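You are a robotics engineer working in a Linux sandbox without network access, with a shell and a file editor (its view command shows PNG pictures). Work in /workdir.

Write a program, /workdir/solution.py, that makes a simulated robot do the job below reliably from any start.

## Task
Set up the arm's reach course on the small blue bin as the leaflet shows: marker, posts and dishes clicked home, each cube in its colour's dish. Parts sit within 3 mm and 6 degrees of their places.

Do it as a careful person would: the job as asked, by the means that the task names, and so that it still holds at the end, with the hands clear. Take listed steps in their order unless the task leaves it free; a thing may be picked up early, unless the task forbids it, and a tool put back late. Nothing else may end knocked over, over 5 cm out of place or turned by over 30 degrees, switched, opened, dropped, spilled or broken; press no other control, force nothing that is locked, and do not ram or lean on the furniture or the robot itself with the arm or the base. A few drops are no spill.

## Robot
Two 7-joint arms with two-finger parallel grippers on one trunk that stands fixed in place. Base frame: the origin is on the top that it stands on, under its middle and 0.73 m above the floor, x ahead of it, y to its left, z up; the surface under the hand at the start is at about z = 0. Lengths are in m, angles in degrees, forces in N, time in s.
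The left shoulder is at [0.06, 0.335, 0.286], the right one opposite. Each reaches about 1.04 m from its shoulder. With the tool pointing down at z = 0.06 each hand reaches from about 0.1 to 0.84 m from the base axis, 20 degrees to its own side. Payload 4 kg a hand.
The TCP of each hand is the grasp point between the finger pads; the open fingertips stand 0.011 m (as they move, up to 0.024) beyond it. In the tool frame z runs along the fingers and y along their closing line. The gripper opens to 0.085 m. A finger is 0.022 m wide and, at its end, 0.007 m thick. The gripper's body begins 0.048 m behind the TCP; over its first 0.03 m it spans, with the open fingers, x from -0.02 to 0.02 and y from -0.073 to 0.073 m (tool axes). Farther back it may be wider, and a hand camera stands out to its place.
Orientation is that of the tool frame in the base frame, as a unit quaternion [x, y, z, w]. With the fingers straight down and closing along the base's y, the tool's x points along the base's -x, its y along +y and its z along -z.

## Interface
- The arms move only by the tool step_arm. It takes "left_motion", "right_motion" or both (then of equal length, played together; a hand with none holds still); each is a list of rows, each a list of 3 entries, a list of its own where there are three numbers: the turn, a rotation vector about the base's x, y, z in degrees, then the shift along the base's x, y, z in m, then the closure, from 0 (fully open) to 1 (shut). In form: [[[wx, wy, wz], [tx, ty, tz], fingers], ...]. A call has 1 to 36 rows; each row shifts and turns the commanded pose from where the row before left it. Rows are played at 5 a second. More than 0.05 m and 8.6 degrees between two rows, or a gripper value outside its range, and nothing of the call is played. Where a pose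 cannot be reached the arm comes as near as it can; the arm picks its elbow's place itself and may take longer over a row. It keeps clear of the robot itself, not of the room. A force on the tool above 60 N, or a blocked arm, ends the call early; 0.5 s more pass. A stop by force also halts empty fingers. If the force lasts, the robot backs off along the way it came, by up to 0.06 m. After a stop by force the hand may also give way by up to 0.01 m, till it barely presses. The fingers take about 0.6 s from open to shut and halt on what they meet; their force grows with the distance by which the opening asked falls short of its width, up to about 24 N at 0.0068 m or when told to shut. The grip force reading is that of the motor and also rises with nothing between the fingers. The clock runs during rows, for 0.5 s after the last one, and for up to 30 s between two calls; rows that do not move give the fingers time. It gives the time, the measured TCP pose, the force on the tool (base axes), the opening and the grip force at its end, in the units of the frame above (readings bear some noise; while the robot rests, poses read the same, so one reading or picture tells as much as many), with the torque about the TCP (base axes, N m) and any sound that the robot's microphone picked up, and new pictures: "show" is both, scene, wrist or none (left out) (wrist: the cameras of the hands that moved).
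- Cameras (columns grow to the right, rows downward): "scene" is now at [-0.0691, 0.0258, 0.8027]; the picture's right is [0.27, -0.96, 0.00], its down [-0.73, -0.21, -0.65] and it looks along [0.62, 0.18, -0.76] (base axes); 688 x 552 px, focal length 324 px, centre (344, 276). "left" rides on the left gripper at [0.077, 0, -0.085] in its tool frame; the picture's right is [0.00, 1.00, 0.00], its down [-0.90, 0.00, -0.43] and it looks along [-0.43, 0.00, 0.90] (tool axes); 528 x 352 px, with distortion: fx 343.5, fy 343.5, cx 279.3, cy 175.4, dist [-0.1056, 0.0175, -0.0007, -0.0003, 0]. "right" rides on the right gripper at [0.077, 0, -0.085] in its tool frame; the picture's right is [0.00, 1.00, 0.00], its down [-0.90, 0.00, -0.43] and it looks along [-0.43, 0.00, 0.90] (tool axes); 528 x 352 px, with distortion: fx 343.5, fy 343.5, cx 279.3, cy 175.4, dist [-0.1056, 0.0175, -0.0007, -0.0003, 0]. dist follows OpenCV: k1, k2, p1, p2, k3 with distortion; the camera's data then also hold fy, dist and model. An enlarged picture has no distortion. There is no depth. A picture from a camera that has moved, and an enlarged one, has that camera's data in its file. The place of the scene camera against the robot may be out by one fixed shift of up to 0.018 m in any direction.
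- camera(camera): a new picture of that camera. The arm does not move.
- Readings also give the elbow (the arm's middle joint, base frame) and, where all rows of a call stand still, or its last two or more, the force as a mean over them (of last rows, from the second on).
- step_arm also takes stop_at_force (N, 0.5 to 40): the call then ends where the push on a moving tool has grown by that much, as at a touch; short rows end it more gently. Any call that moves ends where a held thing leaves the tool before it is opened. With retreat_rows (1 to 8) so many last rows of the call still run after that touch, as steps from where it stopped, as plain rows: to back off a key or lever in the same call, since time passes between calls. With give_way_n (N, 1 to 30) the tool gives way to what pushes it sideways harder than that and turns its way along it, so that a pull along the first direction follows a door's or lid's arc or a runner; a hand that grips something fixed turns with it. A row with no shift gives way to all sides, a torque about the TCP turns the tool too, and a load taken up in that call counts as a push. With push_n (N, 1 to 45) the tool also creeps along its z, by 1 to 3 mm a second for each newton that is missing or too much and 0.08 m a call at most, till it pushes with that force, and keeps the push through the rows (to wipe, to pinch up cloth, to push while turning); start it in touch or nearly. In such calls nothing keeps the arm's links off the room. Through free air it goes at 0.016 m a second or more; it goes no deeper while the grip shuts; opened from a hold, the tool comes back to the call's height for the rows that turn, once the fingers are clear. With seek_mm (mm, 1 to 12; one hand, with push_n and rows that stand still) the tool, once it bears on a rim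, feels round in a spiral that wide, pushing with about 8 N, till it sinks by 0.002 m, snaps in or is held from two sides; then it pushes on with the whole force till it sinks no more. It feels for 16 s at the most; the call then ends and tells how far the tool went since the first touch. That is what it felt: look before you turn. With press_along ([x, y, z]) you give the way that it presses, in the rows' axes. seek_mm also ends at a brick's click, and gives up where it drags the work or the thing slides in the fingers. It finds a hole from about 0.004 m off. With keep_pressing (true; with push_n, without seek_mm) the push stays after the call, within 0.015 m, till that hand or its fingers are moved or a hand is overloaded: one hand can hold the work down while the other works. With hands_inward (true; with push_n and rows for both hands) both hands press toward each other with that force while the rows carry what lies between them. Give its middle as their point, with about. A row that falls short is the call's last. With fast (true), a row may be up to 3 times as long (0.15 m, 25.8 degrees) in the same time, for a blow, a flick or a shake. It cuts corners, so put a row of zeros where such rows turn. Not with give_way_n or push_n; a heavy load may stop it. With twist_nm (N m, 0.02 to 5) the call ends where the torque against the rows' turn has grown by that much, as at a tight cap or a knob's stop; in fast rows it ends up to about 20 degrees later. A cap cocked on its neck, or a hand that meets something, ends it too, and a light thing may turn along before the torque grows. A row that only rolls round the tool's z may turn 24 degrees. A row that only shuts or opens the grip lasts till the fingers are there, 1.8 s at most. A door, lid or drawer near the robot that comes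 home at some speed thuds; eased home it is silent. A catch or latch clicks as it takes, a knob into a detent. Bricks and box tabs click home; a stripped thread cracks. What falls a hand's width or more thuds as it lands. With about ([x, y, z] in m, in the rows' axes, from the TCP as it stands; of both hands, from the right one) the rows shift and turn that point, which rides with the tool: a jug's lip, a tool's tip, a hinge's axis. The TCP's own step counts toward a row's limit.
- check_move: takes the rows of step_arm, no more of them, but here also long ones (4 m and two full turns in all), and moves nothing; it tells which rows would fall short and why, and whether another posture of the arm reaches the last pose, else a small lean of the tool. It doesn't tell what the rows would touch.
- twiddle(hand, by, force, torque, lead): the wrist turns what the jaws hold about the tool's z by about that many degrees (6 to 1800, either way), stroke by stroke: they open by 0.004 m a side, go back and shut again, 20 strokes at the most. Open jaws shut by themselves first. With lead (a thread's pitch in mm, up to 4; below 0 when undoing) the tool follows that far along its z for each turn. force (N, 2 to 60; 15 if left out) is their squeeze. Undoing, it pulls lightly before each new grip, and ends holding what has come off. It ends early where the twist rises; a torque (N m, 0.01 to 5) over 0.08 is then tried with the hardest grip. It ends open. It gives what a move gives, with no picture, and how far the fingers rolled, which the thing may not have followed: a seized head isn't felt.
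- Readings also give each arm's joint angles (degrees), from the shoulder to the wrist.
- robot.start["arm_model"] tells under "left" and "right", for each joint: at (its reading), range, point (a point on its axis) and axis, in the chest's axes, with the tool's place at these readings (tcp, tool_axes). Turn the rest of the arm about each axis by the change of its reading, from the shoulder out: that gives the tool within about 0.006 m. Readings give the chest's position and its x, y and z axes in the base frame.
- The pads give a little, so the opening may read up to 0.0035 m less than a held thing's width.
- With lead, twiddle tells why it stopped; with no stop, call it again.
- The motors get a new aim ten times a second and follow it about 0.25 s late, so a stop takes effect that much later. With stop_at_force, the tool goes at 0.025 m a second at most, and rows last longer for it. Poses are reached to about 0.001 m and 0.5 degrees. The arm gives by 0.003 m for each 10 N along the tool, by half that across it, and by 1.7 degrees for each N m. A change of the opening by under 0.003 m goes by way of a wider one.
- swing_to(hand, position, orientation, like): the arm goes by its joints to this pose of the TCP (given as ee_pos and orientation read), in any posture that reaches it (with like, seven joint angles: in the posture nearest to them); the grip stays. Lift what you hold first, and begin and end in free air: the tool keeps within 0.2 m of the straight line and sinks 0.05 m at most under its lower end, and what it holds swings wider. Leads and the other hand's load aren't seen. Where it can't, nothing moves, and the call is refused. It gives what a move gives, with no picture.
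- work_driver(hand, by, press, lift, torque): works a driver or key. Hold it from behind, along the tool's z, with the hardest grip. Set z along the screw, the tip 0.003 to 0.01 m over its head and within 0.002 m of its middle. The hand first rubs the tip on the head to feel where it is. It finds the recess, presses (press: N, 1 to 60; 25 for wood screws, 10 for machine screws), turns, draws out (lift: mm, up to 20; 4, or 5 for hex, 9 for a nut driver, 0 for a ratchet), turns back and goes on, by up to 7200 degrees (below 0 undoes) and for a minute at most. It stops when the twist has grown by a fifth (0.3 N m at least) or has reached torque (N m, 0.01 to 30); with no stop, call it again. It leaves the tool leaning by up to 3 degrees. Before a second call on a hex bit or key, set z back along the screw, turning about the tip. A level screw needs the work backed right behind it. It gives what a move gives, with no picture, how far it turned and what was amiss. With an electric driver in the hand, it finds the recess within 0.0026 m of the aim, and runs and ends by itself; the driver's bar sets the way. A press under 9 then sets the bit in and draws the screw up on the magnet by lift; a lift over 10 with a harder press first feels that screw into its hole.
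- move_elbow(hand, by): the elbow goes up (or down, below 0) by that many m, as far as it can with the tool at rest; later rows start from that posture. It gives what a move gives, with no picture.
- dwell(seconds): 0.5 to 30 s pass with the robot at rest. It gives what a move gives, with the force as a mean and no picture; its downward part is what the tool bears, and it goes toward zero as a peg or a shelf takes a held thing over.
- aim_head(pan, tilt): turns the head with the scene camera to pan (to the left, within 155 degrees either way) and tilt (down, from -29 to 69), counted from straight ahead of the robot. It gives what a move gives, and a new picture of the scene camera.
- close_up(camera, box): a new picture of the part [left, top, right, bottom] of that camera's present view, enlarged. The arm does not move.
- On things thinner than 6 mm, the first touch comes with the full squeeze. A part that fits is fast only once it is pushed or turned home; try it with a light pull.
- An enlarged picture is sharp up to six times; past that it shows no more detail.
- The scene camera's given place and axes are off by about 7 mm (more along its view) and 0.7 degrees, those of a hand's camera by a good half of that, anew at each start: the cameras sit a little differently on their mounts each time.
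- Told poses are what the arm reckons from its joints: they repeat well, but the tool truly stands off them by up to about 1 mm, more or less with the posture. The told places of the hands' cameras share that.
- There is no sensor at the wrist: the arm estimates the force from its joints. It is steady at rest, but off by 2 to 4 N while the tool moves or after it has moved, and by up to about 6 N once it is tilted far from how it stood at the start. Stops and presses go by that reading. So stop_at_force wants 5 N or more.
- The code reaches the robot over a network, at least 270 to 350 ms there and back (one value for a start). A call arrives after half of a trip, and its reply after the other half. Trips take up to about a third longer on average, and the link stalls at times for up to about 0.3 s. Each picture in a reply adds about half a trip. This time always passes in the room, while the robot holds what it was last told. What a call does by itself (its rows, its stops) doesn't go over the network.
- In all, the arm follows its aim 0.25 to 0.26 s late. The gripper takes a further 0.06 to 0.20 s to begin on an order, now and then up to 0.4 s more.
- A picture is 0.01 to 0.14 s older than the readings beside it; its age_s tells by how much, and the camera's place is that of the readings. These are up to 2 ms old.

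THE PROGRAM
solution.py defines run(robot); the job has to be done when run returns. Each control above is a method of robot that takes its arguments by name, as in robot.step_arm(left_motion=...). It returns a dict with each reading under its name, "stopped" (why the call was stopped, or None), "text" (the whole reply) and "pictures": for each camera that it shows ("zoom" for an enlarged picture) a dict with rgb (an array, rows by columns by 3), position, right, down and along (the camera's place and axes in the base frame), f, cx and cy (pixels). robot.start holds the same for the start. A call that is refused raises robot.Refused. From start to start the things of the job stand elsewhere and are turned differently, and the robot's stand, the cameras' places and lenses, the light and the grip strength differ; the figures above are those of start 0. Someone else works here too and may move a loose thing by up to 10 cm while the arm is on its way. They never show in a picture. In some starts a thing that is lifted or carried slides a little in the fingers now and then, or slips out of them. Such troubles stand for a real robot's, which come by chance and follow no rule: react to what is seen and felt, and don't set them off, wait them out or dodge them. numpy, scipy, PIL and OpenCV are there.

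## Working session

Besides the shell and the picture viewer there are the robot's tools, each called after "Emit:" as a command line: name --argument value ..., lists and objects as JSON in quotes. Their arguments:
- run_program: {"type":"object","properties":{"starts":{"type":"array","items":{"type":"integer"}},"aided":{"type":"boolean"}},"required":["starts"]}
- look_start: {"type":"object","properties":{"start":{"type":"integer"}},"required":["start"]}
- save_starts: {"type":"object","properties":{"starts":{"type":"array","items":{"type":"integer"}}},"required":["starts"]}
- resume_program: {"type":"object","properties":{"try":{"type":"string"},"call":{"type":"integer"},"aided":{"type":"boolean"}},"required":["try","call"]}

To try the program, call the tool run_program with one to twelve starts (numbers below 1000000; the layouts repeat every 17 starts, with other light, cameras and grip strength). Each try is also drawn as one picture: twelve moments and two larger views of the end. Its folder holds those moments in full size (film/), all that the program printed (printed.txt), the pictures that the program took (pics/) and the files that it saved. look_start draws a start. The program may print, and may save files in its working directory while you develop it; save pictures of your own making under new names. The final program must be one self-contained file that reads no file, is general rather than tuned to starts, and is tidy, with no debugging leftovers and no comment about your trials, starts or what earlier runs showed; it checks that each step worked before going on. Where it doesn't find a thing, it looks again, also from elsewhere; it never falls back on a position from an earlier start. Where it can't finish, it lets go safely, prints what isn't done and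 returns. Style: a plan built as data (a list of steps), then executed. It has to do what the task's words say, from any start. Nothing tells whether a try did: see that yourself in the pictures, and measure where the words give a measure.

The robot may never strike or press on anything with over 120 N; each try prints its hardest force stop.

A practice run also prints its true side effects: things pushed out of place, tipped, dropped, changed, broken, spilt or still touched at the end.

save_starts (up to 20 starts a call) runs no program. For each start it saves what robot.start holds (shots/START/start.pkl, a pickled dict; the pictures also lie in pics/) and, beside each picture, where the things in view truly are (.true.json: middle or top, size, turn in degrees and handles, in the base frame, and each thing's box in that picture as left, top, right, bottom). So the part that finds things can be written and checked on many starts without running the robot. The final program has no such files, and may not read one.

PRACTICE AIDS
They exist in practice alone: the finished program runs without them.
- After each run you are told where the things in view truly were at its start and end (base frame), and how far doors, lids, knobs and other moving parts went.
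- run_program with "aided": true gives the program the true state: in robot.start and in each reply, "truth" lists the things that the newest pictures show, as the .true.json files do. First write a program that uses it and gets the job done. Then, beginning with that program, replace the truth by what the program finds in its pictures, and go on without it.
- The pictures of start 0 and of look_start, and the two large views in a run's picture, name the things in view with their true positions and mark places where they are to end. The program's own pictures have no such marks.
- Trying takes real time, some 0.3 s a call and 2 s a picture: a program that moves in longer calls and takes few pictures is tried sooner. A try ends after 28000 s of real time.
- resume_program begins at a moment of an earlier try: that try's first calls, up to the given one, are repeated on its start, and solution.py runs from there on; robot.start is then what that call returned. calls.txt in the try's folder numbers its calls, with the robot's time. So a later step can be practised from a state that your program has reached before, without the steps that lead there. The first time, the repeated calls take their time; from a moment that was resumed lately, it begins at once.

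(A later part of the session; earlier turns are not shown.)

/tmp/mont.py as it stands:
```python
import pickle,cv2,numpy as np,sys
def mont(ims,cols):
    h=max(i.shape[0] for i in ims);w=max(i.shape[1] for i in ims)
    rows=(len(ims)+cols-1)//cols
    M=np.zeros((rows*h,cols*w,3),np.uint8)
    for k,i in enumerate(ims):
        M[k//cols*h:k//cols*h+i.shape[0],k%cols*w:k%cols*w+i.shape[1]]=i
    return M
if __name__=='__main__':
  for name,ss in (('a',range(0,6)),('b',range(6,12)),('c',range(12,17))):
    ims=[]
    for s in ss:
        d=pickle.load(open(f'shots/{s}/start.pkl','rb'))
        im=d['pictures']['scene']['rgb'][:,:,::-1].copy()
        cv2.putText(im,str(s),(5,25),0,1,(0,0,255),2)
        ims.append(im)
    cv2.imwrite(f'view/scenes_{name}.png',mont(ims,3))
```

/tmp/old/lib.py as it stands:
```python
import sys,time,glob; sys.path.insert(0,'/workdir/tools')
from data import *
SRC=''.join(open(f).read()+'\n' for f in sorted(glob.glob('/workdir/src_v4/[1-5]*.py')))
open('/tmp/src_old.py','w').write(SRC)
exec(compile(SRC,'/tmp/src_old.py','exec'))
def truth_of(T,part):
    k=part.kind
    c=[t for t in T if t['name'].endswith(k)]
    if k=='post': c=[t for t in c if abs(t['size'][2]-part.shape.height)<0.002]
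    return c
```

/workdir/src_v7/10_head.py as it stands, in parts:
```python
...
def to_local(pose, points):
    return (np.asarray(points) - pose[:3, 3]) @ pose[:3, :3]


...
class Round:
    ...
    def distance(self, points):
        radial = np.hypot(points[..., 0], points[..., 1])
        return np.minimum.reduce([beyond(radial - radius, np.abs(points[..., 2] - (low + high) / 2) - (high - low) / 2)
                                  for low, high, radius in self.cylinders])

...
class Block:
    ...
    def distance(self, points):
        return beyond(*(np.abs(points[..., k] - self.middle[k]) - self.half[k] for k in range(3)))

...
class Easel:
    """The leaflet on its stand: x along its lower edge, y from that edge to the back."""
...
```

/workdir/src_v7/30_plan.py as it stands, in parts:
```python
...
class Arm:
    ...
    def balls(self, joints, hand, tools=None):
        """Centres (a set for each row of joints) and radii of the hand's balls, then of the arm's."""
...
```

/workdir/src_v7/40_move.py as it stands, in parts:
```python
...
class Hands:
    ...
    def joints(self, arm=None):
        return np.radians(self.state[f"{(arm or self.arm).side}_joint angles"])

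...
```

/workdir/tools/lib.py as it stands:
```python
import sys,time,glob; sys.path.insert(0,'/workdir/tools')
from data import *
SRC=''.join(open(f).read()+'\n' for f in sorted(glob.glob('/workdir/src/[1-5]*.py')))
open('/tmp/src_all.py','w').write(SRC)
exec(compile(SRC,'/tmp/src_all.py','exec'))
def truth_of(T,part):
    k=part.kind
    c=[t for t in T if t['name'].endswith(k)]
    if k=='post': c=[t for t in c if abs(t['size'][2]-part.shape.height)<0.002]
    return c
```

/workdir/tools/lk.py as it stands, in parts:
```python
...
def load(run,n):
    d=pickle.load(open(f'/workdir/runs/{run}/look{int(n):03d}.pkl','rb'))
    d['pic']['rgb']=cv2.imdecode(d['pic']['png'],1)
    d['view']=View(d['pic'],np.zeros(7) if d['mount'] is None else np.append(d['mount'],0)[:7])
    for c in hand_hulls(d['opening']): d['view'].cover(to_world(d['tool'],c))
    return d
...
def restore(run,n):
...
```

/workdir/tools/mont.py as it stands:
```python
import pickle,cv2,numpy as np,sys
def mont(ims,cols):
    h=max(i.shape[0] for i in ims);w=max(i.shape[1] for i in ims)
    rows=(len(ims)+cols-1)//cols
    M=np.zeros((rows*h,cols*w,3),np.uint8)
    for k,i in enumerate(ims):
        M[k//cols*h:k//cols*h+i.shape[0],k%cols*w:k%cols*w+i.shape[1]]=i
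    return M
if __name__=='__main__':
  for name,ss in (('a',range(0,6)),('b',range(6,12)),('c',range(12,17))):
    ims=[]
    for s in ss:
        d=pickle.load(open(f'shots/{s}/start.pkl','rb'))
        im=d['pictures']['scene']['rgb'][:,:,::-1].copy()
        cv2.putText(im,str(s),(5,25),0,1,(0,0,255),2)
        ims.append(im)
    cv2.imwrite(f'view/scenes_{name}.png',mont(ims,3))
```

View /workdir/view/last.png

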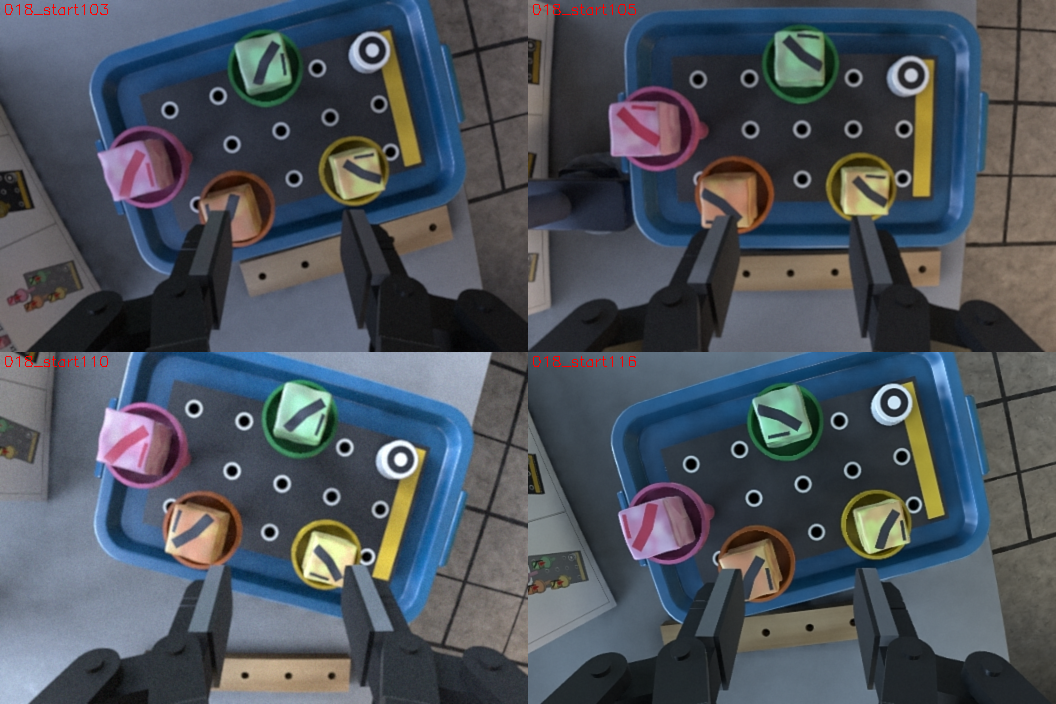

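```bash
cd /workdir && grep -v "   plate\|   sits\|   base\|   pushed" runs/017_start56/log.txt | sed -n 1,260p | cut -c1-200
```

```text
   0.0 == find the bin #0 cpu0
   9.4 == find the leaflet's stand #5 cpu1
  20.2   look001 #8
  20.2 leaflet (array([0.366, 0.425]), np.float64(46.0))
  20.2 == find the parts #8 cpu1
  25.3   look002 #10
  37.2   look003 #13
  54.2   look004 #17
  59.1   look005 #19
  59.1 calibrated left [-2.7, -2.4, 0.4] [-0.08  0.33 -0.03] sag 0.8 plate [0.5905 0.2298 0.133 ] 45.63
  64.8   look006 #21
  74.4   look007 #23
  74.4 parts [('post holder', 0.83, [0.39, 0.18, 0.01, 0]), ('start marker', 0.91, [0.52, 0.0, 0.02, 0]), ('yellow post', 0.72, [0.6, -0.02, 0.03, 0]), ('green post', 0.89, [0.43, 0.13, 0.04, 0]), ('o
  74.4 == put in the start marker #23 cpu10
  74.4  move start marker left lean0 cost0.9 spare16  cpu11
  81.8   look008 #26
  81.8    aim ok s0.91 at[0.519, 0.004, 0.015] err[0.8, -0.4, 0.0] tilt0.0/0 moved [0.2, -0.7, 0.0]
  88.0   look009 #28
  88.0    LOST start marker score0.91
  88.0    aim REPLAN s0.76 at[0.44, -0.02, 0.014] err[0.1, -0.2, 0.9] tilt47.0/45 moved [-74.4, -23.2, -3.0]
  91.2  move start marker left lean50 cost1.8 spare16 SIDE [ 0.44 -0.05  0.04] tilt 47->0 cpu14
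  95.1   look010 #32
  95.1    aim ok s0.81 at[0.441, -0.02, 0.014] err[0.7, -0.4, 0.9] tilt47.0/45 moved [0.5, 0.6, 0.0]
  99.7   look011 #34
  99.7    aim ok s0.81 at[0.441, -0.021, 0.014] err[0.6, -0.5, 0.9] tilt47.0/45 moved [-0.2, -0.1, 0.0]
 106.9    closed 0.0317 31.8 [-0.6, 2.0, 0.6]
 109.3 !! DROP start marker thud None
 114.0    LOST start marker score0.81
 114.0 !! SETBACK the start marker slipped out of the fingers
 120.4   look012 #43
 127.7   look013 #45
 135.3   look014 #47
 135.3  move start marker left lean78 cost3.3 spare11 SIDE [ 0.48 -0.06  0.03] tilt 47->47 cpu39
 152.7   look015 #50
 152.7    aim ok s0.77 at[0.667, 0.02, 0.014] err[0.5, 0.0, 0.9] tilt47.0/45 moved [0.1, -0.5, 0.0]
 161.2   look016 #52
 161.2    aim ok s0.77 at[0.667, 0.02, 0.014] err[0.7, 0.2, 0.9] tilt47.0/45 moved [0.2, 0.2, 0.0]
 169.7    closed 0.0356 31.9 [0.5, 0.5, 0.1]
 186.1  move start marker left lean50 cost2.0 spare16 SIDE [ 0.48 -0.05  0.04] tilt 47->0 cpu48
 193.1   look017 #63
 193.1    aim ok s0.78 at[0.484, -0.049, 0.014] err[0.2, -0.2, 0.9] tilt47.0/45 moved [1.1, -2.0, 0.0]
 198.2   look018 #65
 198.2    aim ok s0.78 at[0.485, -0.049, 0.014] err[0.7, -0.2, 0.9] tilt47.0/45 moved [0.5, -0.0, 0.0]
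 205.6    closed 0.0311 31.4 [-0.5, 1.6, 1.4]
 226.8  move start marker left lean0 cost1.1 spare16  cpu53
 233.4   look019 #78
 233.4    aim ok s0.81 at[0.49, -0.046, 0.015] err[0.8, -0.1, -0.0] tilt0.0/0 moved [2.3, 1.1, 0.0]
 237.9   look020 #80
 237.9    aim ok s0.81 at[0.49, -0.046, 0.015] err[1.2, -0.0, -0.0] tilt0.0/0 moved [0.4, 0.0, 0.0]
 242.5    closed 0.032 31.5 [0.8, 0.5, 2.5]
 242.5   look021 #83
 242.5    noted [0.65, 0.4] [-0.5, 0.1, -0.0] true-est(part axes)[2.0, 0.2, 0.0] tilt0.0/1
 248.3   look022 #86
 253.1   look023 #88
 258.0   look024 #91
 258.0    slide [0.6, 0.67] slid0.0 true-est(part axes)[1.3, -0.0, 0.3] tilt0.1/1
 258.0   look025 #92
 258.0    ANEW [] [0.0, 0.0, 0.0] [0.1, 0.3, 0.0] true-est(part axes)[1.3, -0.0, 0.3] tilt0.1/1
 264.2    #94 step_arm {'stop_at_force': 11} stopped in row 13 (left hand): the force on the tool changed by as much as was asked; the  heard snap [] F [0.0, 0.4, 2.0] w 0.0317
 267.9   look026 #97
 267.9 == put in the yellow post #97 cpu54
 267.9  move yellow post left lean10 cost0.4 spare16  cpu55
 275.2   look027 #101
 275.2    aim ok s0.99 at[0.6, -0.018, 0.025] err[0.6, -0.2, 0.0] tilt0.0/0 moved [-0.1, 0.9, 0.0]
 279.7   look028 #103
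 279.7    aim ok s0.99 at[0.6, -0.018, 0.025] err[1.0, -0.3, 0.0] tilt0.0/0 moved [0.4, -0.2, 0.0]
 283.6    closed 0.0148 31.8 [-1.1, 0.9, 1.1]
 283.6   look029 #106
 283.6    noted [0.84, 0.77] [-0.3, 0.1, 0.0] true-est(part axes)[1.6, -0.5, -0.0] tilt0.0/0
 289.2   look030 #109
 294.8   look031 #111
 307.3   look032 #117
 307.3 == put in the green post #117 cpu56
 307.3  move green post left lean10 cost0.6 spare16  cpu56
 313.3   look033 #120
 313.3    aim ok s0.93 at[0.431, 0.132, 0.038] err[0.6, -0.1, 0.0] tilt0.0/0 moved [1.4, 2.2, 0.0]
 318.1   look034 #122
 318.1    aim ok s0.93 at[0.431, 0.132, 0.038] err[0.8, 0.4, 0.0] tilt0.0/0 moved [0.3, 0.5, 0.0]
 322.2    closed 0.0148 31.9 [-0.8, 2.9, 1.4]
 322.2   look035 #125
 322.2    noted [0.84, 0.85] [-0.2, 0.3, 0.0] true-est(part axes)[0.7, -0.2, -0.0] tilt0.0/1
 329.8   look036 #129
 334.6   look037 #131
 349.4   look038 #138
 349.4 == put in the orange post #138 cpu58
 349.4  move orange post left lean-20 cost1.0 spare16  cpu58
 357.2   look039 #142
 357.2    aim ok s0.92 at[0.322, 0.268, 0.045] err[1.4, 0.9, 0.0] tilt0.0/0 moved [3.2, 3.6, 0.0]
 361.9   look040 #144
 361.9    aim ok s0.92 at[0.323, 0.268, 0.045] err[2.3, 1.4, 0.0] tilt0.0/0 moved [0.8, 0.5, 0.0]
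 366.0    closed 0.0148 31.7 [-1.1, 4.3, 1.4]
 366.0   look041 #147
 366.0    noted [0.76, 0.77] [1.2, 0.2, -0.0] true-est(part axes)[0.7, -0.6, -0.0] tilt0.0/0
 369.3 !! DROP orange post thud None
 374.3    LOST orange post score0.92
 374.3 !! SETBACK the orange post slipped out of the fingers
 380.7   look042 #154
 380.7  move orange post right lean-130 cost16.1 spare9 SIDE [0.18 0.18 0.03] tilt 90->90 cpu64
 395.5   look043 #157
 405.7   look044 #160
 421.4   look045 #164
 438.3   look046 #168
 438.3 calibrated right [-3.5, -3.7, 12.1] [-0.59  0.04 -0.16] sag 0.3 plate [0.5895 0.2284 0.133 ] 45.45
 449.8   look047 #172
 449.8    aim REPLAN s0.77 at[0.263, 0.279, 0.008] err[-2.6, -0.6, -0.5] tilt90.0/90 moved [-1.7, 0.4, -0.0]
 449.8  move orange post right lean70 cost6.3 spare9 SIDE [0.27 0.13 0.05] tilt 90->0 cpu65
 459.9   look048 #176
 459.9    aim ok s0.79 at[0.264, 0.28, 0.008] err[-1.8, 0.4, -0.5] tilt90.0/90 moved [0.8, 1.0, 0.0]
 464.4   look049 #178
 464.4    aim ok s0.88 at[0.265, 0.281, 0.008] err[-1.0, 1.5, -0.5] tilt90.0/90 moved [0.8, 1.1, 0.0]
 468.4    closed 0.0148 31.8 [-1.0, 0.7, 2.9]
 488.3  move orange post right lean20 cost0.8 spare16  cpu67
 492.9   look050 #190
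 492.9    aim ok s0.92 at[0.248, 0.141, 0.039] err[-0.8, 0.3, 0.0] tilt0.0/0 moved [-2.5, 0.4, 0.0]
 497.4   look051 #192
 497.4    aim ok s0.92 at[0.248, 0.141, 0.039] err[-0.8, 0.4, 0.0] tilt0.0/0 moved [-0.1, 0.1, 0.0]
 501.4    closed 0.0148 31.6 [-1.4, 1.4, 0.9]
 501.4   look052 #195
 501.4    noted [0.9, 0.9] [-0.6, 0.2, -0.0] true-est(part axes)[1.5, 0.0, 0.0] tilt0.0/0
 509.4   look053 #198
 514.1   look054 #200
 527.0   look055 #206
 527.0 == put in the pink post #206 cpu68
 527.0  move pink post right lean20 cost0.7 spare16  cpu68
 532.9   look056 #209
 532.9    aim ok s1.00 at[0.393, 0.178, 0.052] err[-0.9, 0.9, 0.0] tilt0.0/0 moved [-1.3, 0.8, 0.0]
 537.6   look057 #211
 537.6    aim ok s1.00 at[0.393, 0.178, 0.052] err[-0.5, 1.2, 0.0] tilt0.0/0 moved [0.3, 0.4, 0.0]
 541.6    closed 0.0148 31.6 [-0.1, 1.4, 1.8]
 541.6   look058 #214
 541.6    noted [0.81, 0.78] [0.4, -0.2, 0.0] true-est(part axes)[0.9, -0.0, -0.0] tilt0.0/0
 545.0    LOST pink post score1.00
 545.0 !! SETBACK the pink post slipped out of the fingers
 551.8   look059 #219
 551.8  move pink post right lean-66 cost8.4 spare62 SIDE [0.32 0.02 0.02] tilt 90->90 cpu77
 569.9   look060 #223
 569.9    aim ok s0.84 at[0.433, 0.236, 0.008] err[-0.7, 0.9, -0.5] tilt90.0/90 moved [0.0, 0.3, 0.0]
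 574.6   look061 #225
 574.6    aim ok s0.84 at[0.433, 0.236, 0.008] err[-1.0, 0.6, -0.5] tilt90.0/90 moved [-0.2, -0.3, 0.0]
 579.1    closed 0.0 21.8 [-2.5, -3.1, 5.8]
 579.1    LOST pink post score0.84
 579.1 !! SETBACK the fingers missed the pink post
 589.5   look062 #232
 589.5  move pink post right lean3 cost12.8 spare62 SIDE [0.3  0.04 0.02] tilt 90->90 cpu83
 608.0   look063 #236
 608.0    aim ok s0.76 at[0.418, 0.274, 0.008] err[-1.6, 0.7, 0.5] tilt90.0/90 moved [0.1, -0.8, 0.0]
 613.0   look064 #238
 613.0    aim ok s0.78 at[0.419, 0.273, 0.008] err[-0.8, 0.1, 0.5] tilt90.0/90 moved [0.8, -0.6, 0.0]
 617.7    closed 0.0 24.1 [-0.3, -2.1, 3.2]
 617.7    LOST pink post score0.78
 617.7 !! SETBACK the fingers missed the pink post
 628.9   look065 #245
 628.9  move pink post right lean21 cost16.7 spare62 SIDE [0.34 0.   0.02] tilt 90->90 cpu92
 644.4   look066 #249
 644.4    aim REPLAN s0.76 at[0.415, 0.295, 0.008] err[-1.3, 0.6, 0.5] tilt90.0/90 moved [-0.0, -0.2, -0.0]
 644.4  move pink post right lean-108 cost17.2 spare62 SIDE [0.27 0.13 0.02] tilt 90->90 cpu98
 653.5   look067 #252
 653.5    aim ok s0.81 at[0.415, 0.295, 0.008] err[-1.3, 0.6, 0.5] tilt90.0/90 moved [0.0, 0.0, 0.0]
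 658.1   look068 #254
 658.1    aim REPLAN s0.88 at[0.415, 0.294, 0.008] err[-0.7, 0.4, 0.5] tilt90.0/90 moved [0.6, -0.2, 0.0]
 661.0  move pink post right lean-113 cost16.7 spare62 SIDE [0.35 0.01 0.02] tilt 90->90 cpu102
 667.8   look069 #258
 667.8    aim ok s0.88 at[0.415, 0.295, 0.008] err[-1.3, 0.6, 0.5] tilt90.0/90 moved [-0.6, 0.2, 0.0]
 672.4   look070 #260
 672.4    aim ok s0.88 at[0.415, 0.294, 0.008] err[-0.8, 0.4, 0.5] tilt90.0/90 moved [0.5, -0.2, 0.0]
 676.8    closed 0.0 23.9 [-1.5, 2.7, 1.0]
 676.8    LOST pink post score0.88
 676.8 !! SETBACK the fingers missed the pink post
 681.2 == put in the pink post #264 cpu103
 688.2   look071 #267
 688.2  move pink post right lean35 cost20.9 spare62 SIDE [0.18 0.18 0.02] tilt 90->90 cpu110
 703.6   look072 #271
 703.6    aim ok s0.77 at[0.419, 0.307, 0.008] err[-1.4, 0.7, 0.5] tilt90.0/90 moved [0.3, 0.1, 0.0]
 708.8   look073 #273
 708.8    aim REPLAN s0.83 at[0.419, 0.307, 0.008] err[-0.9, 0.5, 0.5] tilt90.0/90 moved [0.5, -0.2, 0.0]
 711.6  move pink post right lean74 cost20.9 spare62 SIDE [0.19 0.18 0.02] tilt 90->90 cpu116
 718.3   look074 #277
 718.3    aim ok s0.83 at[0.418, 0.307, 0.008] err[-1.8, 0.6, 0.5] tilt90.0/90 moved [-0.9, 0.1, 0.0]
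 722.8   look075 #279
 722.8    aim ok s0.83 at[0.419, 0.306, 0.008] err[-1.2, 0.3, 0.5] tilt90.0/90 moved [0.6, -0.2, 0.0]
 727.8    closed 0.0 25.7 [-1.1, -0.5, 4.8]
 727.8    LOST pink post score0.83
 727.8 !! SETBACK the fingers missed the pink post
 739.5   look076 #287
 749.4   look077 #289
 759.5   look078 #291
 759.5    LOST pink post score0.70
 759.5 !! SETBACK the pink post cannot be reached
 774.2   look079 #293
 774.2  move pink post right lean-34 cost11.4 spare62 SIDE [0.3  0.09 0.02] tilt 90->90 cpu145
 789.0   look080 #296
 789.0    aim REPLAN s0.78 at[0.437, 0.316, 0.008] err[-1.1, 0.3, 0.5] tilt90.0/90 moved [1.0, -0.4, -0.0]
 789.0  move pink post right lean152 cost11.3 spare62 SIDE [0.3  0.09 0.02] tilt 90->90 cpu149
 795.9   look081 #299
 795.9    aim ok s0.78 at[0.437, 0.317, 0.008] err[-1.4, 0.6, 0.5] tilt90.0/90 moved [-0.2, 0.3, 0.0]
 801.0   look082 #301
 801.0    aim ok s0.83 at[0.436, 0.316, 0.008] err[-1.6, 0.4, 0.5] tilt90.0/90 moved [-0.3, -0.2, 0.0]
 805.5    closed 0.0 22.7 [-2.4, -2.3, 6.2]
 805.5    LOST pink post score0.83
 805.5 !! SETBACK the fingers missed the pink post
 809.7 == put in the yellow dish #305 cpu150
 809.7  move yellow dish left lean-10 cost2.8 spare16  cpu150
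 825.8   look083 #311
 825.8    aim ok s0.91 at[0.724, 0.382, 0.012] err[0.3, 0.6, 0.0] tilt0.0/0 moved [1.2, 0.4, 0.0]
 830.5   look084 #313
 830.5    aim ok s0.91 at[0.725, 0.382, 0.012] err[0.6, 1.0, 0.0] tilt0.0/0 moved [0.3, 0.4, 0.0]
 835.0    closed 0.0533 32.1 [-1.0, 2.7, 2.7]
 835.0   look085 #316
 835.0    noted [0.91] [-0.1, 0.1, 0.0] true-est(part axes)[1.0, -0.3, 0.0] tilt0.0/0
 837.9 !! DROP yellow dish thud None
 842.8    LOST yellow dish score0.91
 842.8 !! SETBACK the yellow dish slipped out of the fingers
 845.8    #321 step_arm ['left hand out of reach, approached as far as the arm can: row 4 (row 4: joint 4 at its end (1 is at the shoulder); short by 0.013 m and 0.0 degrees)']
 848.7   look086 #323
 848.7  move yellow dish left lean140 cost9.4 spare16 SIDE [ 0.43 -0.06  0.03] tilt 180->90 cpu154
 858.3   look087 #326
 858.3    aim ok s0.83 at[0.8, 0.45, 0.012] err[-0.1, 0.7, 0.0] tilt180.0/180 moved [0.7, -0.1, 0.0]
 863.4   look088 #328
 863.4    aim ok s0.86 at[0.799, 0.451, 0.012] err[-0.6, 1.7, 0.0] tilt180.0/180 moved [-0.5, 1.0, 0.0]
 868.1    closed 0.0527 31.7 [-0.7, 3.4, 1.4]
 891.3  move yellow dish right lean60 cost4.1 spare16 SIDE [ 0.53 -0.06  0.02] tilt 90->0 cpu157
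 908.2   look089 #343
 908.2    LOST yellow dish score0.30
 908.2    aim REPLAN s0.92 at[0.402, -0.075, 0.012] err[-0.1, 0.6, 0.0] tilt0.0/0 moved [-42.4, -25.6, -7.0]
 908.2  move yellow dish right lean-20 cost0.9 spare16  cpu158
 913.3   look090 #346
 913.3    aim ok s0.96 at[0.402, -0.075, 0.012] err[-0.3, 0.5, 0.0] tilt0.0/0 moved [-0.2, -0.0, 0.0]
 917.8   look091 #348
 917.8    aim ok s0.96 at[0.402, -0.075, 0.012] err[-0.2, 0.7, 0.0] tilt0.0/0 moved [0.1, 0.2, 0.0]
 922.1    closed 0.0533 31.7 [-1.9, 0.5, 0.8]
 922.1   look092 #351
 922.1    noted [0.86, 0.86] [0.1, -0.2, 0.0] true-est(part axes)[-0.4, -0.3, -0.0] tilt0.0/1
 933.3   look093 #355
 938.0   look094 #357
 955.5   look095 #365
 967.4   look096 #368
 967.4  move yellow dish right lean20 cost0.3 spare16  cpu160
 971.0   look097 #371
 971.0    aim ok s0.95 at[0.59, 0.166, 0.173] err[-0.3, 0.8, -0.0] tilt0.1/2 moved [0.3, -0.0, -0.0]
 975.6   look098 #373
 975.6    aim ok s0.95 at[0.59, 0.166, 0.173] err[-0.4, 0.9, -0.0] tilt1.0/2 moved [-0.1, 0.3, -0.0]
 980.1    closed 0.0533 31.8 [0.9, -1.6, 1.7]
 980.1   look099 #376
 980.1    noted [0.81, 0.78] [-0.1, -0.2, 0.0] true-est(part axes)[1.1, -0.3, -0.0] tilt1.0/3
 988.9   look100 #381
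 988.9 == put in the green dish #381 cpu161
 988.9  move green dish left lean20 cost2.9 spare16  cpu161
1001.3   look101 #386
1001.3    aim ok s0.95 at[0.756, 0.501, 0.012] err[1.0, -0.0, 0.0] tilt0.0/0 moved [1.1, -0.6, 0.0]
1005.8   look102 #388
1005.8    aim ok s0.95 at[0.756, 0.501, 0.012] err[1.1, -0.4, 0.0] tilt0.0/0 moved [0.0, -0.3, 0.0]
1010.5    closed 0.0533 32.2 [-0.2, 1.7, 1.3]
1010.5   look103 #391
1010.5    noted [0.95] [-0.1, 0.1, 0.0] true-est(part axes)[0.4, 0.3, 0.0] tilt0.0/0
1013.5 !! DROP green dish thud None
1018.2    LOST green dish score0.95
1018.2 !! SETBACK the green dish slipped out of the fingers
1024.2   look104 #398
1024.2  move green dish left lean-130 cost9.5 spare16 SIDE [ 0.47 -0.06  0.03] tilt 180->90 cpu165
1036.1   look105 #401
```

```bash
cd /workdir && cat > /tmp/lf.py <<'E'
import sys,pickle,glob,numpy as np
run=sys.argv[1]
prev=None
for f in sorted(glob.glob(f'/workdir/runs/{run}/look*.pkl')):
    d=pickle.load(open(f,'rb'))
    t=[t for t in d['truth'] or [] if 'leaflet' in t['name']]
    if t:
        c=np.round(t[0]['centre'],3).tolist(),t[0]['yaw']
        if c!=prev: print(f[-11:],c,d['call'])
        else: print('   same',f[-11:])
        prev=c
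E
python3 /tmp/lf.py 017_start56 | awk '{printf "%s | ", $0} END {print ""}'; OMP_NUM_THREADS=1 python3 tools/lk.py view/a.png 3 1 017_start56 42 47 49 59 61 64 70 75 82
```

```text
look001.pkl ([0.296, 0.49, 0.133], 46.0) 8 | look031.pkl ([0.304, 0.489, 0.133], 47.0) 111 |    same look033.pkl |    same look034.pkl |    same look035.pkl |    same look039.pkl |    same look040.pkl |    same look041.pkl |    same look042.pkl |    same look045.pkl |    same look046.pkl |    same look047.pkl |    same look048.pkl |    same look049.pkl |    same look050.pkl |    same look051.pkl |    same look052.pkl |    same look054.pkl |    same look056.pkl |    same look057.pkl |    same look058.pkl |    same look059.pkl |    same look060.pkl |    same look061.pkl |    same look062.pkl |    same look063.pkl |    same look064.pkl |    same look065.pkl |    same look066.pkl |    same look067.pkl |    same look068.pkl |    same look069.pkl |    same look070.pkl |    same look071.pkl |    same look072.pkl |    same look073.pkl |    same look074.pkl |    same look075.pkl |    same look076.pkl |    same look077.pkl |    same look078.pkl |    same look079.pkl |    same look080.pkl |    same look081.pkl |    same look082.pkl |    same look091.pkl |    same look092.pkl |    same look117.pkl |    same look118.pkl | look136.pkl ([0.305, 0.489, 0.133], 47.0) 518 |    same look137.pkl |    same look138.pkl |    same look149.pkl |    same look150.pkl |    same look151.pkl |    same look152.pkl |    same look153.pkl |    same look154.pkl |    same look155.pkl |    same look156.pkl |    same look157.pkl |    same look158.pkl |    same look159.pkl | 
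```

View /workdir/view/a.png

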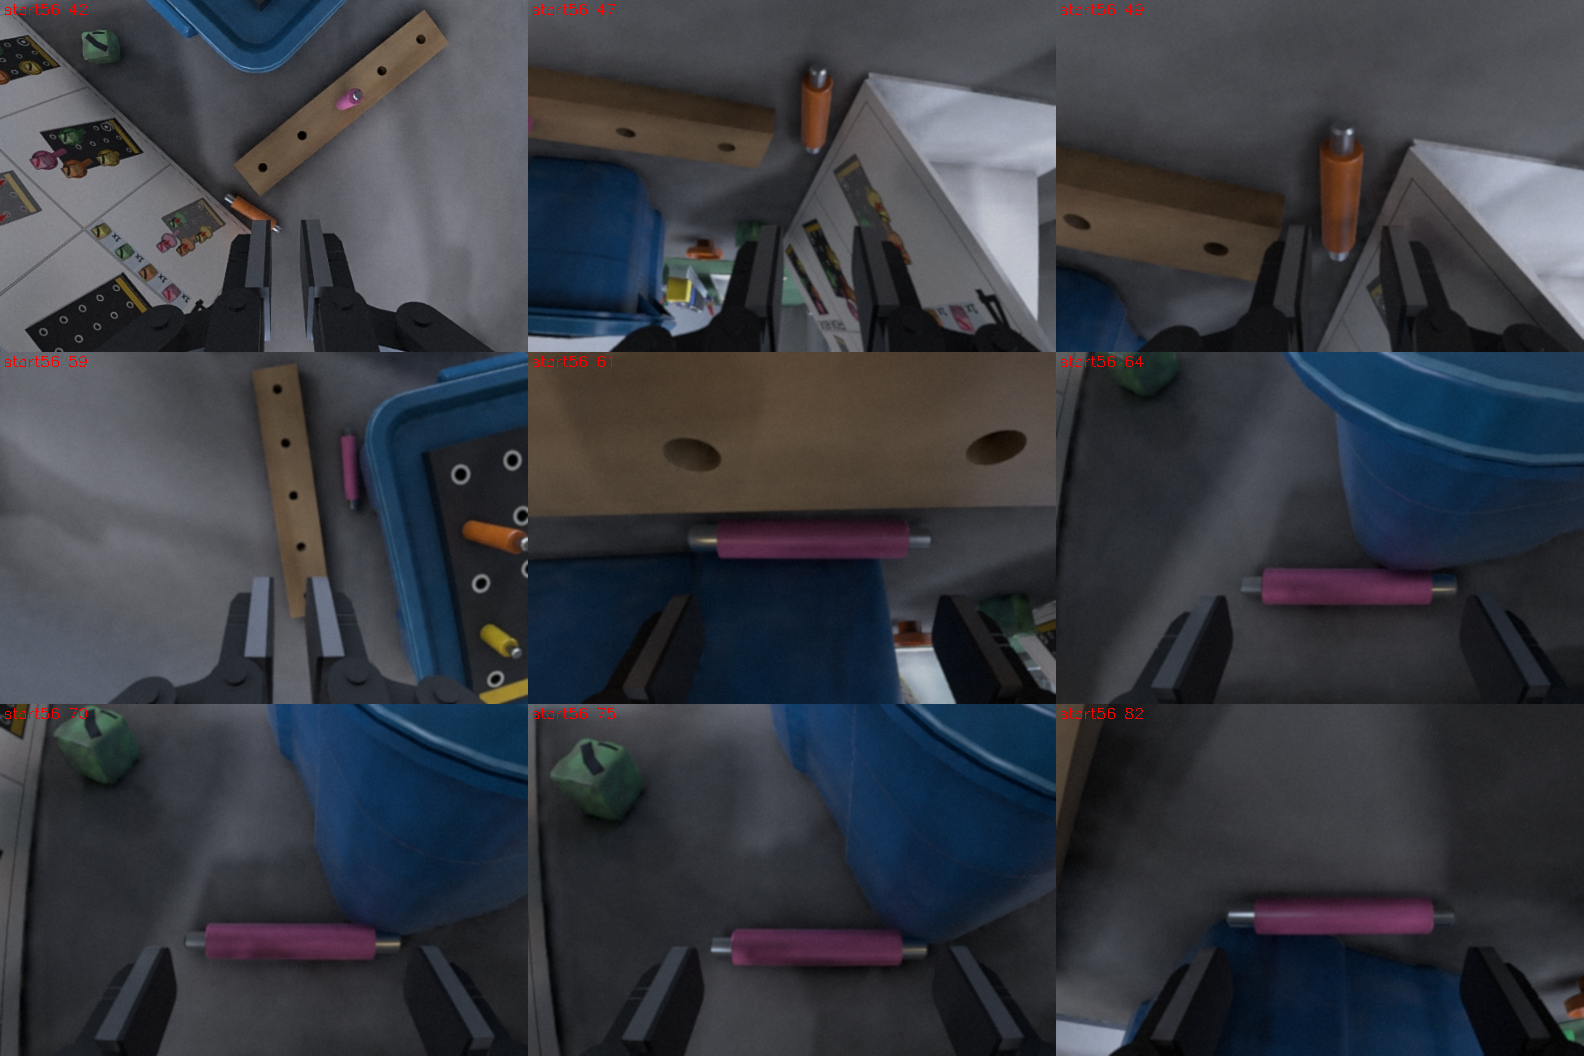

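```bash
cd /workdir && sed -n 1,70p runs/017_start56/calls.txt | cut -c1-260; ls runs/017_start56/film; ls runs/017_start56/pics | head
```

```text
1 4.7 s swing_to
2 9.4 s swing_to
3 9.8 s camera
4 10.3 s close_up
5 11.0 s close_up
6 15.9 s swing_to
7 20.2 s swing_to
8 20.6 s camera
9 25.3 s swing_to
10 25.7 s camera
11 31.7 s swing_to
12 37.2 s swing_to
13 37.5 s camera
14 43.3 s swing_to
15 48.8 s swing_to
16 54.2 s swing_to
17 54.5 s camera
18 59.1 s swing_to
19 59.5 s camera
20 64.8 s swing_to
21 65.2 s camera
22 74.4 s swing_to
23 74.8 s camera
24 78.8 s step_arm
25 81.8 s swing_to
26 82.2 s camera
27 88.0 s step_arm
28 88.3 s camera
29 91.2 s step_arm
30 93.1 s step_arm
31 95.1 s swing_to
32 95.5 s camera
33 99.7 s step_arm
34 100.0 s camera
35 104.9 s step_arm
36 106.9 s step_arm
37 109.3 s step_arm
38 113.0 s step_arm
39 114.0 s step_arm
40 115.5 s step_arm
41 117.8 s step_arm
42 120.4 s swing_to
43 120.8 s camera
44 127.7 s swing_to
45 128.1 s camera
46 135.3 s swing_to
47 135.6 s camera
48 149.6 s step_arm
49 152.7 s swing_to
50 153.0 s camera
51 161.2 s step_arm
52 161.6 s camera
53 167.9 s step_arm
54 169.7 s step_arm
55 172.2 s step_arm
56 174.2 s swing_to
57 178.7 s step_arm
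58 182.4 s step_arm
59 183.8 s step_arm
60 186.1 s step_arm
61 188.5 s step_arm
62 193.1 s swing_to
63 193.5 s camera
64 198.2 s step_arm
65 198.6 s camera
66 204.2 s step_arm
67 205.6 s step_arm
68 208.1 s step_arm
69 213.8 s swing_to
70 215.1 s swing_to
00_0s.png
01_49s.png
02_88s.png
03_150s.png
04_241s.png
05_374s.png
06_516s.png
07_717s.png
08_889s.png
09_1096s.png
10_1287s.png
11_1580s.png
000_left.json
000_left.png
000_right.json
000_right.png
000_scene.json
000_scene.png
004_scene.json
004_scene.png
005_zoom.json
005_zoom.png
```

```bash
cd /workdir && cat > /tmp/lf2.py <<'E'
import sys; sys.path.insert(0,'/workdir/tools')
from lk import *
run=sys.argv[1]
for n in range(2,32):
    J,d=restore(run,n); W=J.world; H=J.hands
    q=H.joints()[None]
    c,r=H.arm.balls(q,H.balls())
    g=Easel.distance(to_local(W.leaflet,c[0]))-r
    k=g.argmin()
    print(n,d['call'],d['tool'][:3,3].round(2),np.degrees(q[0]).round(),'gap %.3f'%g.min(),k-len(r),c[0,k].round(2))
print(W.leaflet.round(3))
E
OMP_NUM_THREADS=1 python3 /tmp/lf2.py 017_start56; cat shots/5/pics/*scene.true.json | python3 -c "
import json,sys
d=json.load(sys.stdin)
for t in (d if isinstance(d,list) else d.get('things',d)):
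    if 'leaf' in str(t): print(t)"
```

```text
2 10 [0.55 0.21 0.39] [ 23.  17.  -0.  74.  15.  78. -55.] gap 0.129 -12 [0.11 0.32 0.45]
3 13 [0.61 0.27 0.3 ] [ -2.  43.   0.  48. -16.  99. 121.] gap 0.091 -12 [0.17 0.34 0.41]
4 17 [0.63 0.28 0.24] [  -7.   55.    0.   39.  -24.  106. -140.] gap 0.064 -12 [0.2  0.35 0.38]
5 19 [0.52 0.11 0.28] [  49.   42.   -0.   70.   42.   93. -167.] gap 0.099 -12 [0.14 0.25 0.41]
6 21 [0.65 0.29 0.26] [ 20.  29.  -0.  88.  42.  54. -88.] gap 0.114 -12 [0.14 0.31 0.43]
7 23 [0.47 0.11 0.29] [ 29.  23.  -0.  81.   1.  76. -74.] gap 0.123 -12 [0.12 0.3  0.44]
8 26 [0.52 0.   0.14] [ 35.  43.  -0.  75.   0.  63. -35.] gap 0.099 -12 [0.16 0.27 0.41]
9 28 [0.52 0.   0.06] [ 35.  48.  -0.  80.  -0.  52. -35.] gap 0.103 -12 [0.17 0.26 0.4 ]
10 32 [ 0.45 -0.02  0.14] [ 43.  36.  -0.  88.   3.  54. -53.] gap 0.103 -12 [0.14 0.27 0.42]
11 34 [ 0.45 -0.02  0.06] [ 43.  44.  -0.  90.   4.  45. -63.] gap 0.101 -12 [0.15 0.25 0.41]
12 43 [ 0.43 -0.01  0.29] [ 54.  24.  -0.  82.  19.  72. -89.] gap 0.121 -12 [0.11 0.28 0.44]
13 45 [ 0.29 -0.07  0.29] [ 71.  17.  -0.  92.  19.  65. -78.] gap 0.128 -12 [0.08 0.28 0.45]
14 47 [0.53 0.1  0.4 ] [ 35.  23.  -0.  63.  17.  86. -65.] gap 0.123 -12 [0.12 0.3  0.44]
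15 50 [ 0.63 -0.03  0.11] [  49.   69.   -0.   38.   41.   86. -102.] gap 0.110 -12 [0.17 0.21 0.35]
16 52 [0.66 0.01 0.06] [  45.   70.   -0.   46.   43.   75. -104.] gap 0.110 -12 [0.18 0.22 0.34]
17 63 [ 0.49 -0.05  0.14] [ 42.  42.  -0.  76.   3.  59. -49.] gap 0.100 -12 [0.15 0.26 0.41]
18 65 [ 0.49 -0.05  0.06] [ 42.  49.  -0.  79.   3.  50. -44.] gap 0.105 -12 [0.16 0.25 0.4 ]
19 78 [ 0.49 -0.05  0.14] [ 41.  43.  -0.  74.   0.  63. -87.] gap 0.101 -12 [0.15 0.26 0.41]
20 80 [ 0.49 -0.05  0.06] [ 41.  49.  -0.  77.  -0.  54. -86.] gap 0.106 -12 [0.16 0.25 0.4 ]
21 83 [ 0.49 -0.05  0.04] [ 41.  51.  -0.  78.  -0.  50. -86.] gap 0.107 -12 [0.16 0.25 0.39]
22 86 [0.69 0.2  0.26] [  12.   51.   -0.   35.   -0.   94. -117.] gap 0.087 -12 [0.19 0.31 0.39]
23 88 [0.69 0.2  0.18] [  12.   52.   -0.   48.   -0.   80. -118.] gap 0.087 -12 [0.19 0.31 0.39]
24 91 [0.69 0.2  0.17] [  12.   52.   -0.   49.   -0.   79. -118.] gap 0.087 -12 [0.19 0.31 0.39]
25 92 [0.69 0.2  0.17] [  12.   52.   -0.   49.   -0.   79. -118.] gap 0.087 -12 [0.19 0.31 0.39]
26 97 [0.69 0.2  0.26] [  12.   51.   -0.   35.   -0.   94. -117.] gap 0.087 -12 [0.19 0.31 0.39]
27 101 [ 0.59 -0.03  0.14] [ 39.  50.  -0.  62.  10.  65. -73.] gap 0.105 -12 [0.16 0.25 0.4 ]
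28 103 [ 0.6  -0.02  0.07] [ 37.  55.  -0.  65.  11.  57. -72.] gap 0.108 -12 [0.17 0.25 0.38]
29 106 [ 0.6  -0.02  0.04] [ 37.  57.  -0.  65.  12.  55. -74.] gap 0.109 -12 [0.18 0.25 0.38]
30 109 [0.58 0.15 0.26] [ 25.  35.  -0.  67.  11.  78. -87.] gap 0.106 -12 [0.15 0.29 0.42]
31 111 [0.59 0.16 0.19] [ 23.  38.  -0.  75.  11.  66. -88.] gap 0.100 -12 [0.16 0.29 0.42]
[[ 0.695 -0.719  0.     0.366]
 [ 0.719  0.695  0.     0.425]
 [ 0.     0.     1.     0.   ]
 [ 0.     0.     0.     1.   ]]
{'name': 'course leaflet', 'centre': [0.296, 0.49, 0.133], 'size': [0.42, 0.193, 0.265], 'yaw': 46.0, 'tilt': 0, 'foot_top_z': [0.0, 0.265], 'box': [228, 248, 317, 397]}
```

View /workdir/runs/017_start56/film.png

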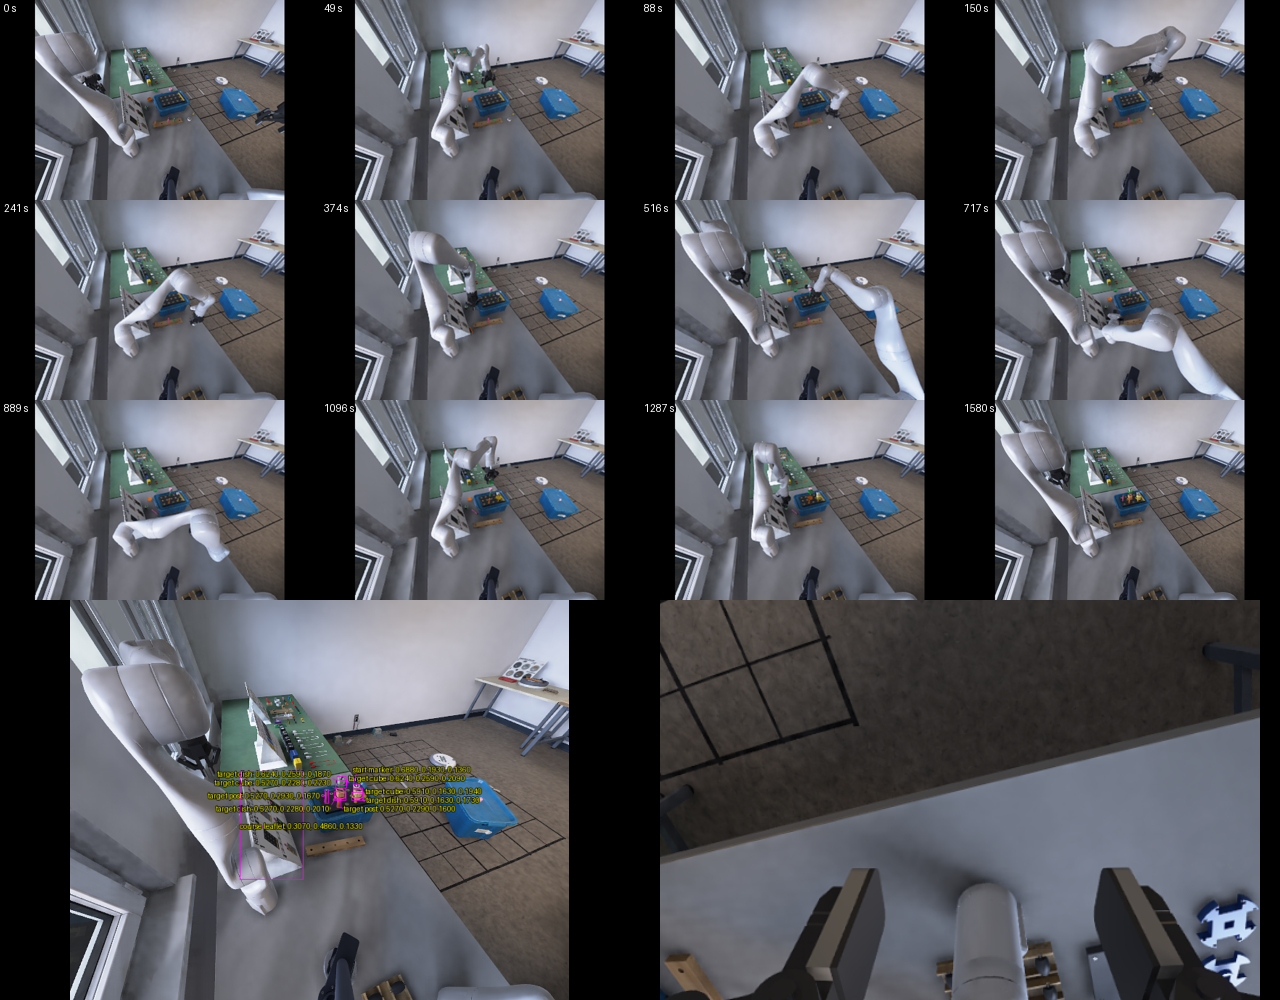

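```bash
cd /workdir && cat > /tmp/lf3.py <<'E'
import sys,json,glob,pickle,numpy as np
for s in range(17):
    T=[]
    for f in glob.glob(f'/workdir/shots/{s}/pics/*.true.json'):
        d=json.load(open(f)); T+=[t for t in (d if isinstance(d,list) else d.get('things',d)) if 'leaflet' in t['name']]
    if not T: print(s,None); continue
    t=T[0]; c=np.array(t['centre'][:2]); a=np.radians(t['yaw']); x=np.array([np.cos(a),np.sin(a)]); y=np.array([-x[1],x[0]])
    st=pickle.load(open(f'/workdir/shots/{s}/start.pkl','rb'))
    out=[]
    for side in ('left','right'):
        sh=np.array(st['arm_model'][side]['point'][0])[:2]+np.array(st['chest position'])[:2]
        ridge=c+0.0385*y+np.linspace(-.21,.21,43)[:,None]*x
        dd=ridge-sh; k=np.linalg.norm(dd,axis=1).argmin()
        out.append((side,round(np.linalg.norm(dd[k]),3),round(np.degrees(np.arctan2(dd[k,1],dd[k,0])))))
    print(s,c,t['yaw'],out)
for run in sorted(glob.glob('/workdir/runs/*')):
    cs=[]
    for f in sorted(glob.glob(run+'/look*.pkl'))[::3]:
        d=pickle.load(open(f,'rb'))
        cs+=[(*t['centre'][:2],t['yaw']) for t in d['truth'] or [] if 'leaflet' in t['name']]
    if cs and cs[0]!=cs[-1]: print(run[-12:],int(run.split('start')[1])%17,cs[0],cs[-1])
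    elif cs and int(run.split('start')[1])%17==5: print(run[-12:],'same')
E
python3 /tmp/lf3.py; python3 - <<'E'
import pickle,numpy as np
st=pickle.load(open('/workdir/shots/5/start.pkl','rb'))
print(st['arm_model']['left'])
E
```

```text
0 [0.309 0.498] 34.0 [('left', np.float64(0.098), 57), ('right', np.float64(0.744), 86)]
1 [0.296 0.539] 56.0 [('left', np.float64(0.103), 33), ('right', np.float64(0.722), 83)]
2 [0.333 0.585] 37.0 [('left', np.float64(0.179), 63), ('right', np.float64(0.824), 84)]
3 None
4 [0.325 0.542] 60.0 [('left', np.float64(0.136), 21), ('right', np.float64(0.721), 80)]
5 [0.296 0.49 ] 46.0 [('left', np.float64(0.072), 30), ('right', np.float64(0.699), 85)]
6 [0.306 0.512] 45.0 [('left', np.float64(0.093), 41), ('right', np.float64(0.724), 84)]
7 None
8 None
9 None
10 [0.207 0.597] 59.0 [('left', np.float64(0.107), 87), ('right', np.float64(0.767), 90)]
11 [0.363 0.568] 30.0 [('left', np.float64(0.195), 58), ('right', np.float64(0.833), 83)]
12 [0.327 0.561] 43.0 [('left', np.float64(0.145), 53), ('right', np.float64(0.781), 84)]
13 [0.381 0.566] 44.0 [('left', np.float64(0.185), 39), ('right', np.float64(0.791), 80)]
14 None
15 [0.339 0.571] 44.0 [('left', np.float64(0.159), 51), ('right', np.float64(0.789), 83)]
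16 None
/015_start39 5 (0.296, 0.49, 46.0) (0.305, 0.491, 49.0)
/017_start56 5 (0.296, 0.49, 46.0) (0.305, 0.489, 47.0)
{'at': [-12.26, 0.16, 1.13, 85.07, 0.0, 94.73, -166.55], 'range': [[-175.0, 175.0], [-126.0, 126.0], [-175.0, 175.0], [2.0, 145.0], [-175.0, 175.0], [-117.0, 117.0], [-175.0, 175.0]], 'point': [[0.06, 0.33, -0.1283], [0.0589, 0.3353, 0.0], [0.0581, 0.3416, 0.2104], [0.0601, 0.3355, 0.4208], [0.2637, 0.3774, 0.4381], [0.3664, 0.4017, 0.447], [0.3666, 0.4015, 0.2795]], 'axis': [[0.0, 0.0, -1.0], [-0.2123, 0.9772, 0.0], [0.0027, 0.0006, 1.0], [-0.2315, 0.9728, 0.0001], [0.9695, 0.2307, 0.0832], [-0.2315, 0.9728, 0.0], [0.0008, 0.0002, -1.0]], 'slides': [False, False, False, False, False, False, False], 'tcp': [0.3667, 0.4016, 0.1375], 'tool_axes': [[-1.0, 0.0012, -0.0008], [0.0012, 1.0, 0.0002], [0.0008, 0.0002, -1.0]]}
```

```bash
cd /workdir && cat > /tmp/lf4.py <<'E'
import sys; sys.path.insert(0,'/workdir/tools')
from lk import *
import glob
for run in sys.argv[1:]:
  print(run)
  for n in range(2,len(glob.glob(f'/workdir/runs/{run}/look*.pkl'))+1):
    J,d=restore(run,n); H=J.hands
    t=[(*t['centre'][:2],t['yaw']) for t in d['truth'] or [] if 'leaflet' in t['name']]
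    q=np.degrees(H.joints()[:2]).round()
    print(n,d['side'][0],int(q[0]),int(q[1]),t[0] if t else '',end=' | ')
    if n>60: break
  print()
E
OMP_NUM_THREADS=1 python3 /tmp/lf4.py 015_start39
```

```text
015_start39
2 l 22 15  | 3 l -3 44  | 4 l -7 56  | 5 l 49 42  | 6 l 55 0 (0.304, 0.489, 47.0) | 7 l 20 30  | 8 l 35 42  | 9 l 35 48  | 10 l 35 50  | 11 l 12 51  | 12 l 12 51  | 13 l 12 50  | 14 l 33 54  | 15 l 33 58  | 16 l 33 60  | 17 l 22 38  | 18 l 35 56  | 19 l 7 29  | 20 l -2 55  | 21 l 20 26  | 22 l -14 30 (0.304, 0.489, 47.0) | 23 l 10 51  | 24 l 45 32  | 25 l -15 40  | 26 l 55 -17 (0.304, 0.489, 47.0) | 27 l -43 48 (0.304, 0.489, 47.0) | 28 l 22 43  | 29 l 52 51  | 30 l 22 50  | 31 l 20 48  | 32 l 44 34  | 33 l 54 60  | 34 l 16 43  | 35 l 21 30  | 36 l 53 30  | 37 l 38 7  | 38 l 26 44  | 39 l 0 48  | 40 l 24 53  | 41 l 71 52  | 42 l 48 43  | 43 l 46 -27 (0.304, 0.489, 47.0) | 44 l -43 49 (0.304, 0.489, 47.0) | 45 l 16 18 (0.304, 0.489, 47.0) | 46 l -56 20 (0.304, 0.489, 47.0) | 47 l 23 -1  | 48 l -27 49  | 49 l -4 58  | 50 l -15 50  | 51 l -27 53  | 52 l -22 60  | 53 l -25 57  | 54 l -22 62  | 55 l -20 55  | 56 l -21 55  | 57 l -17 59  | 58 l -21 55  | 59 l -21 55  | 60 l -17 60  | 61 l -21 55  | 
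```

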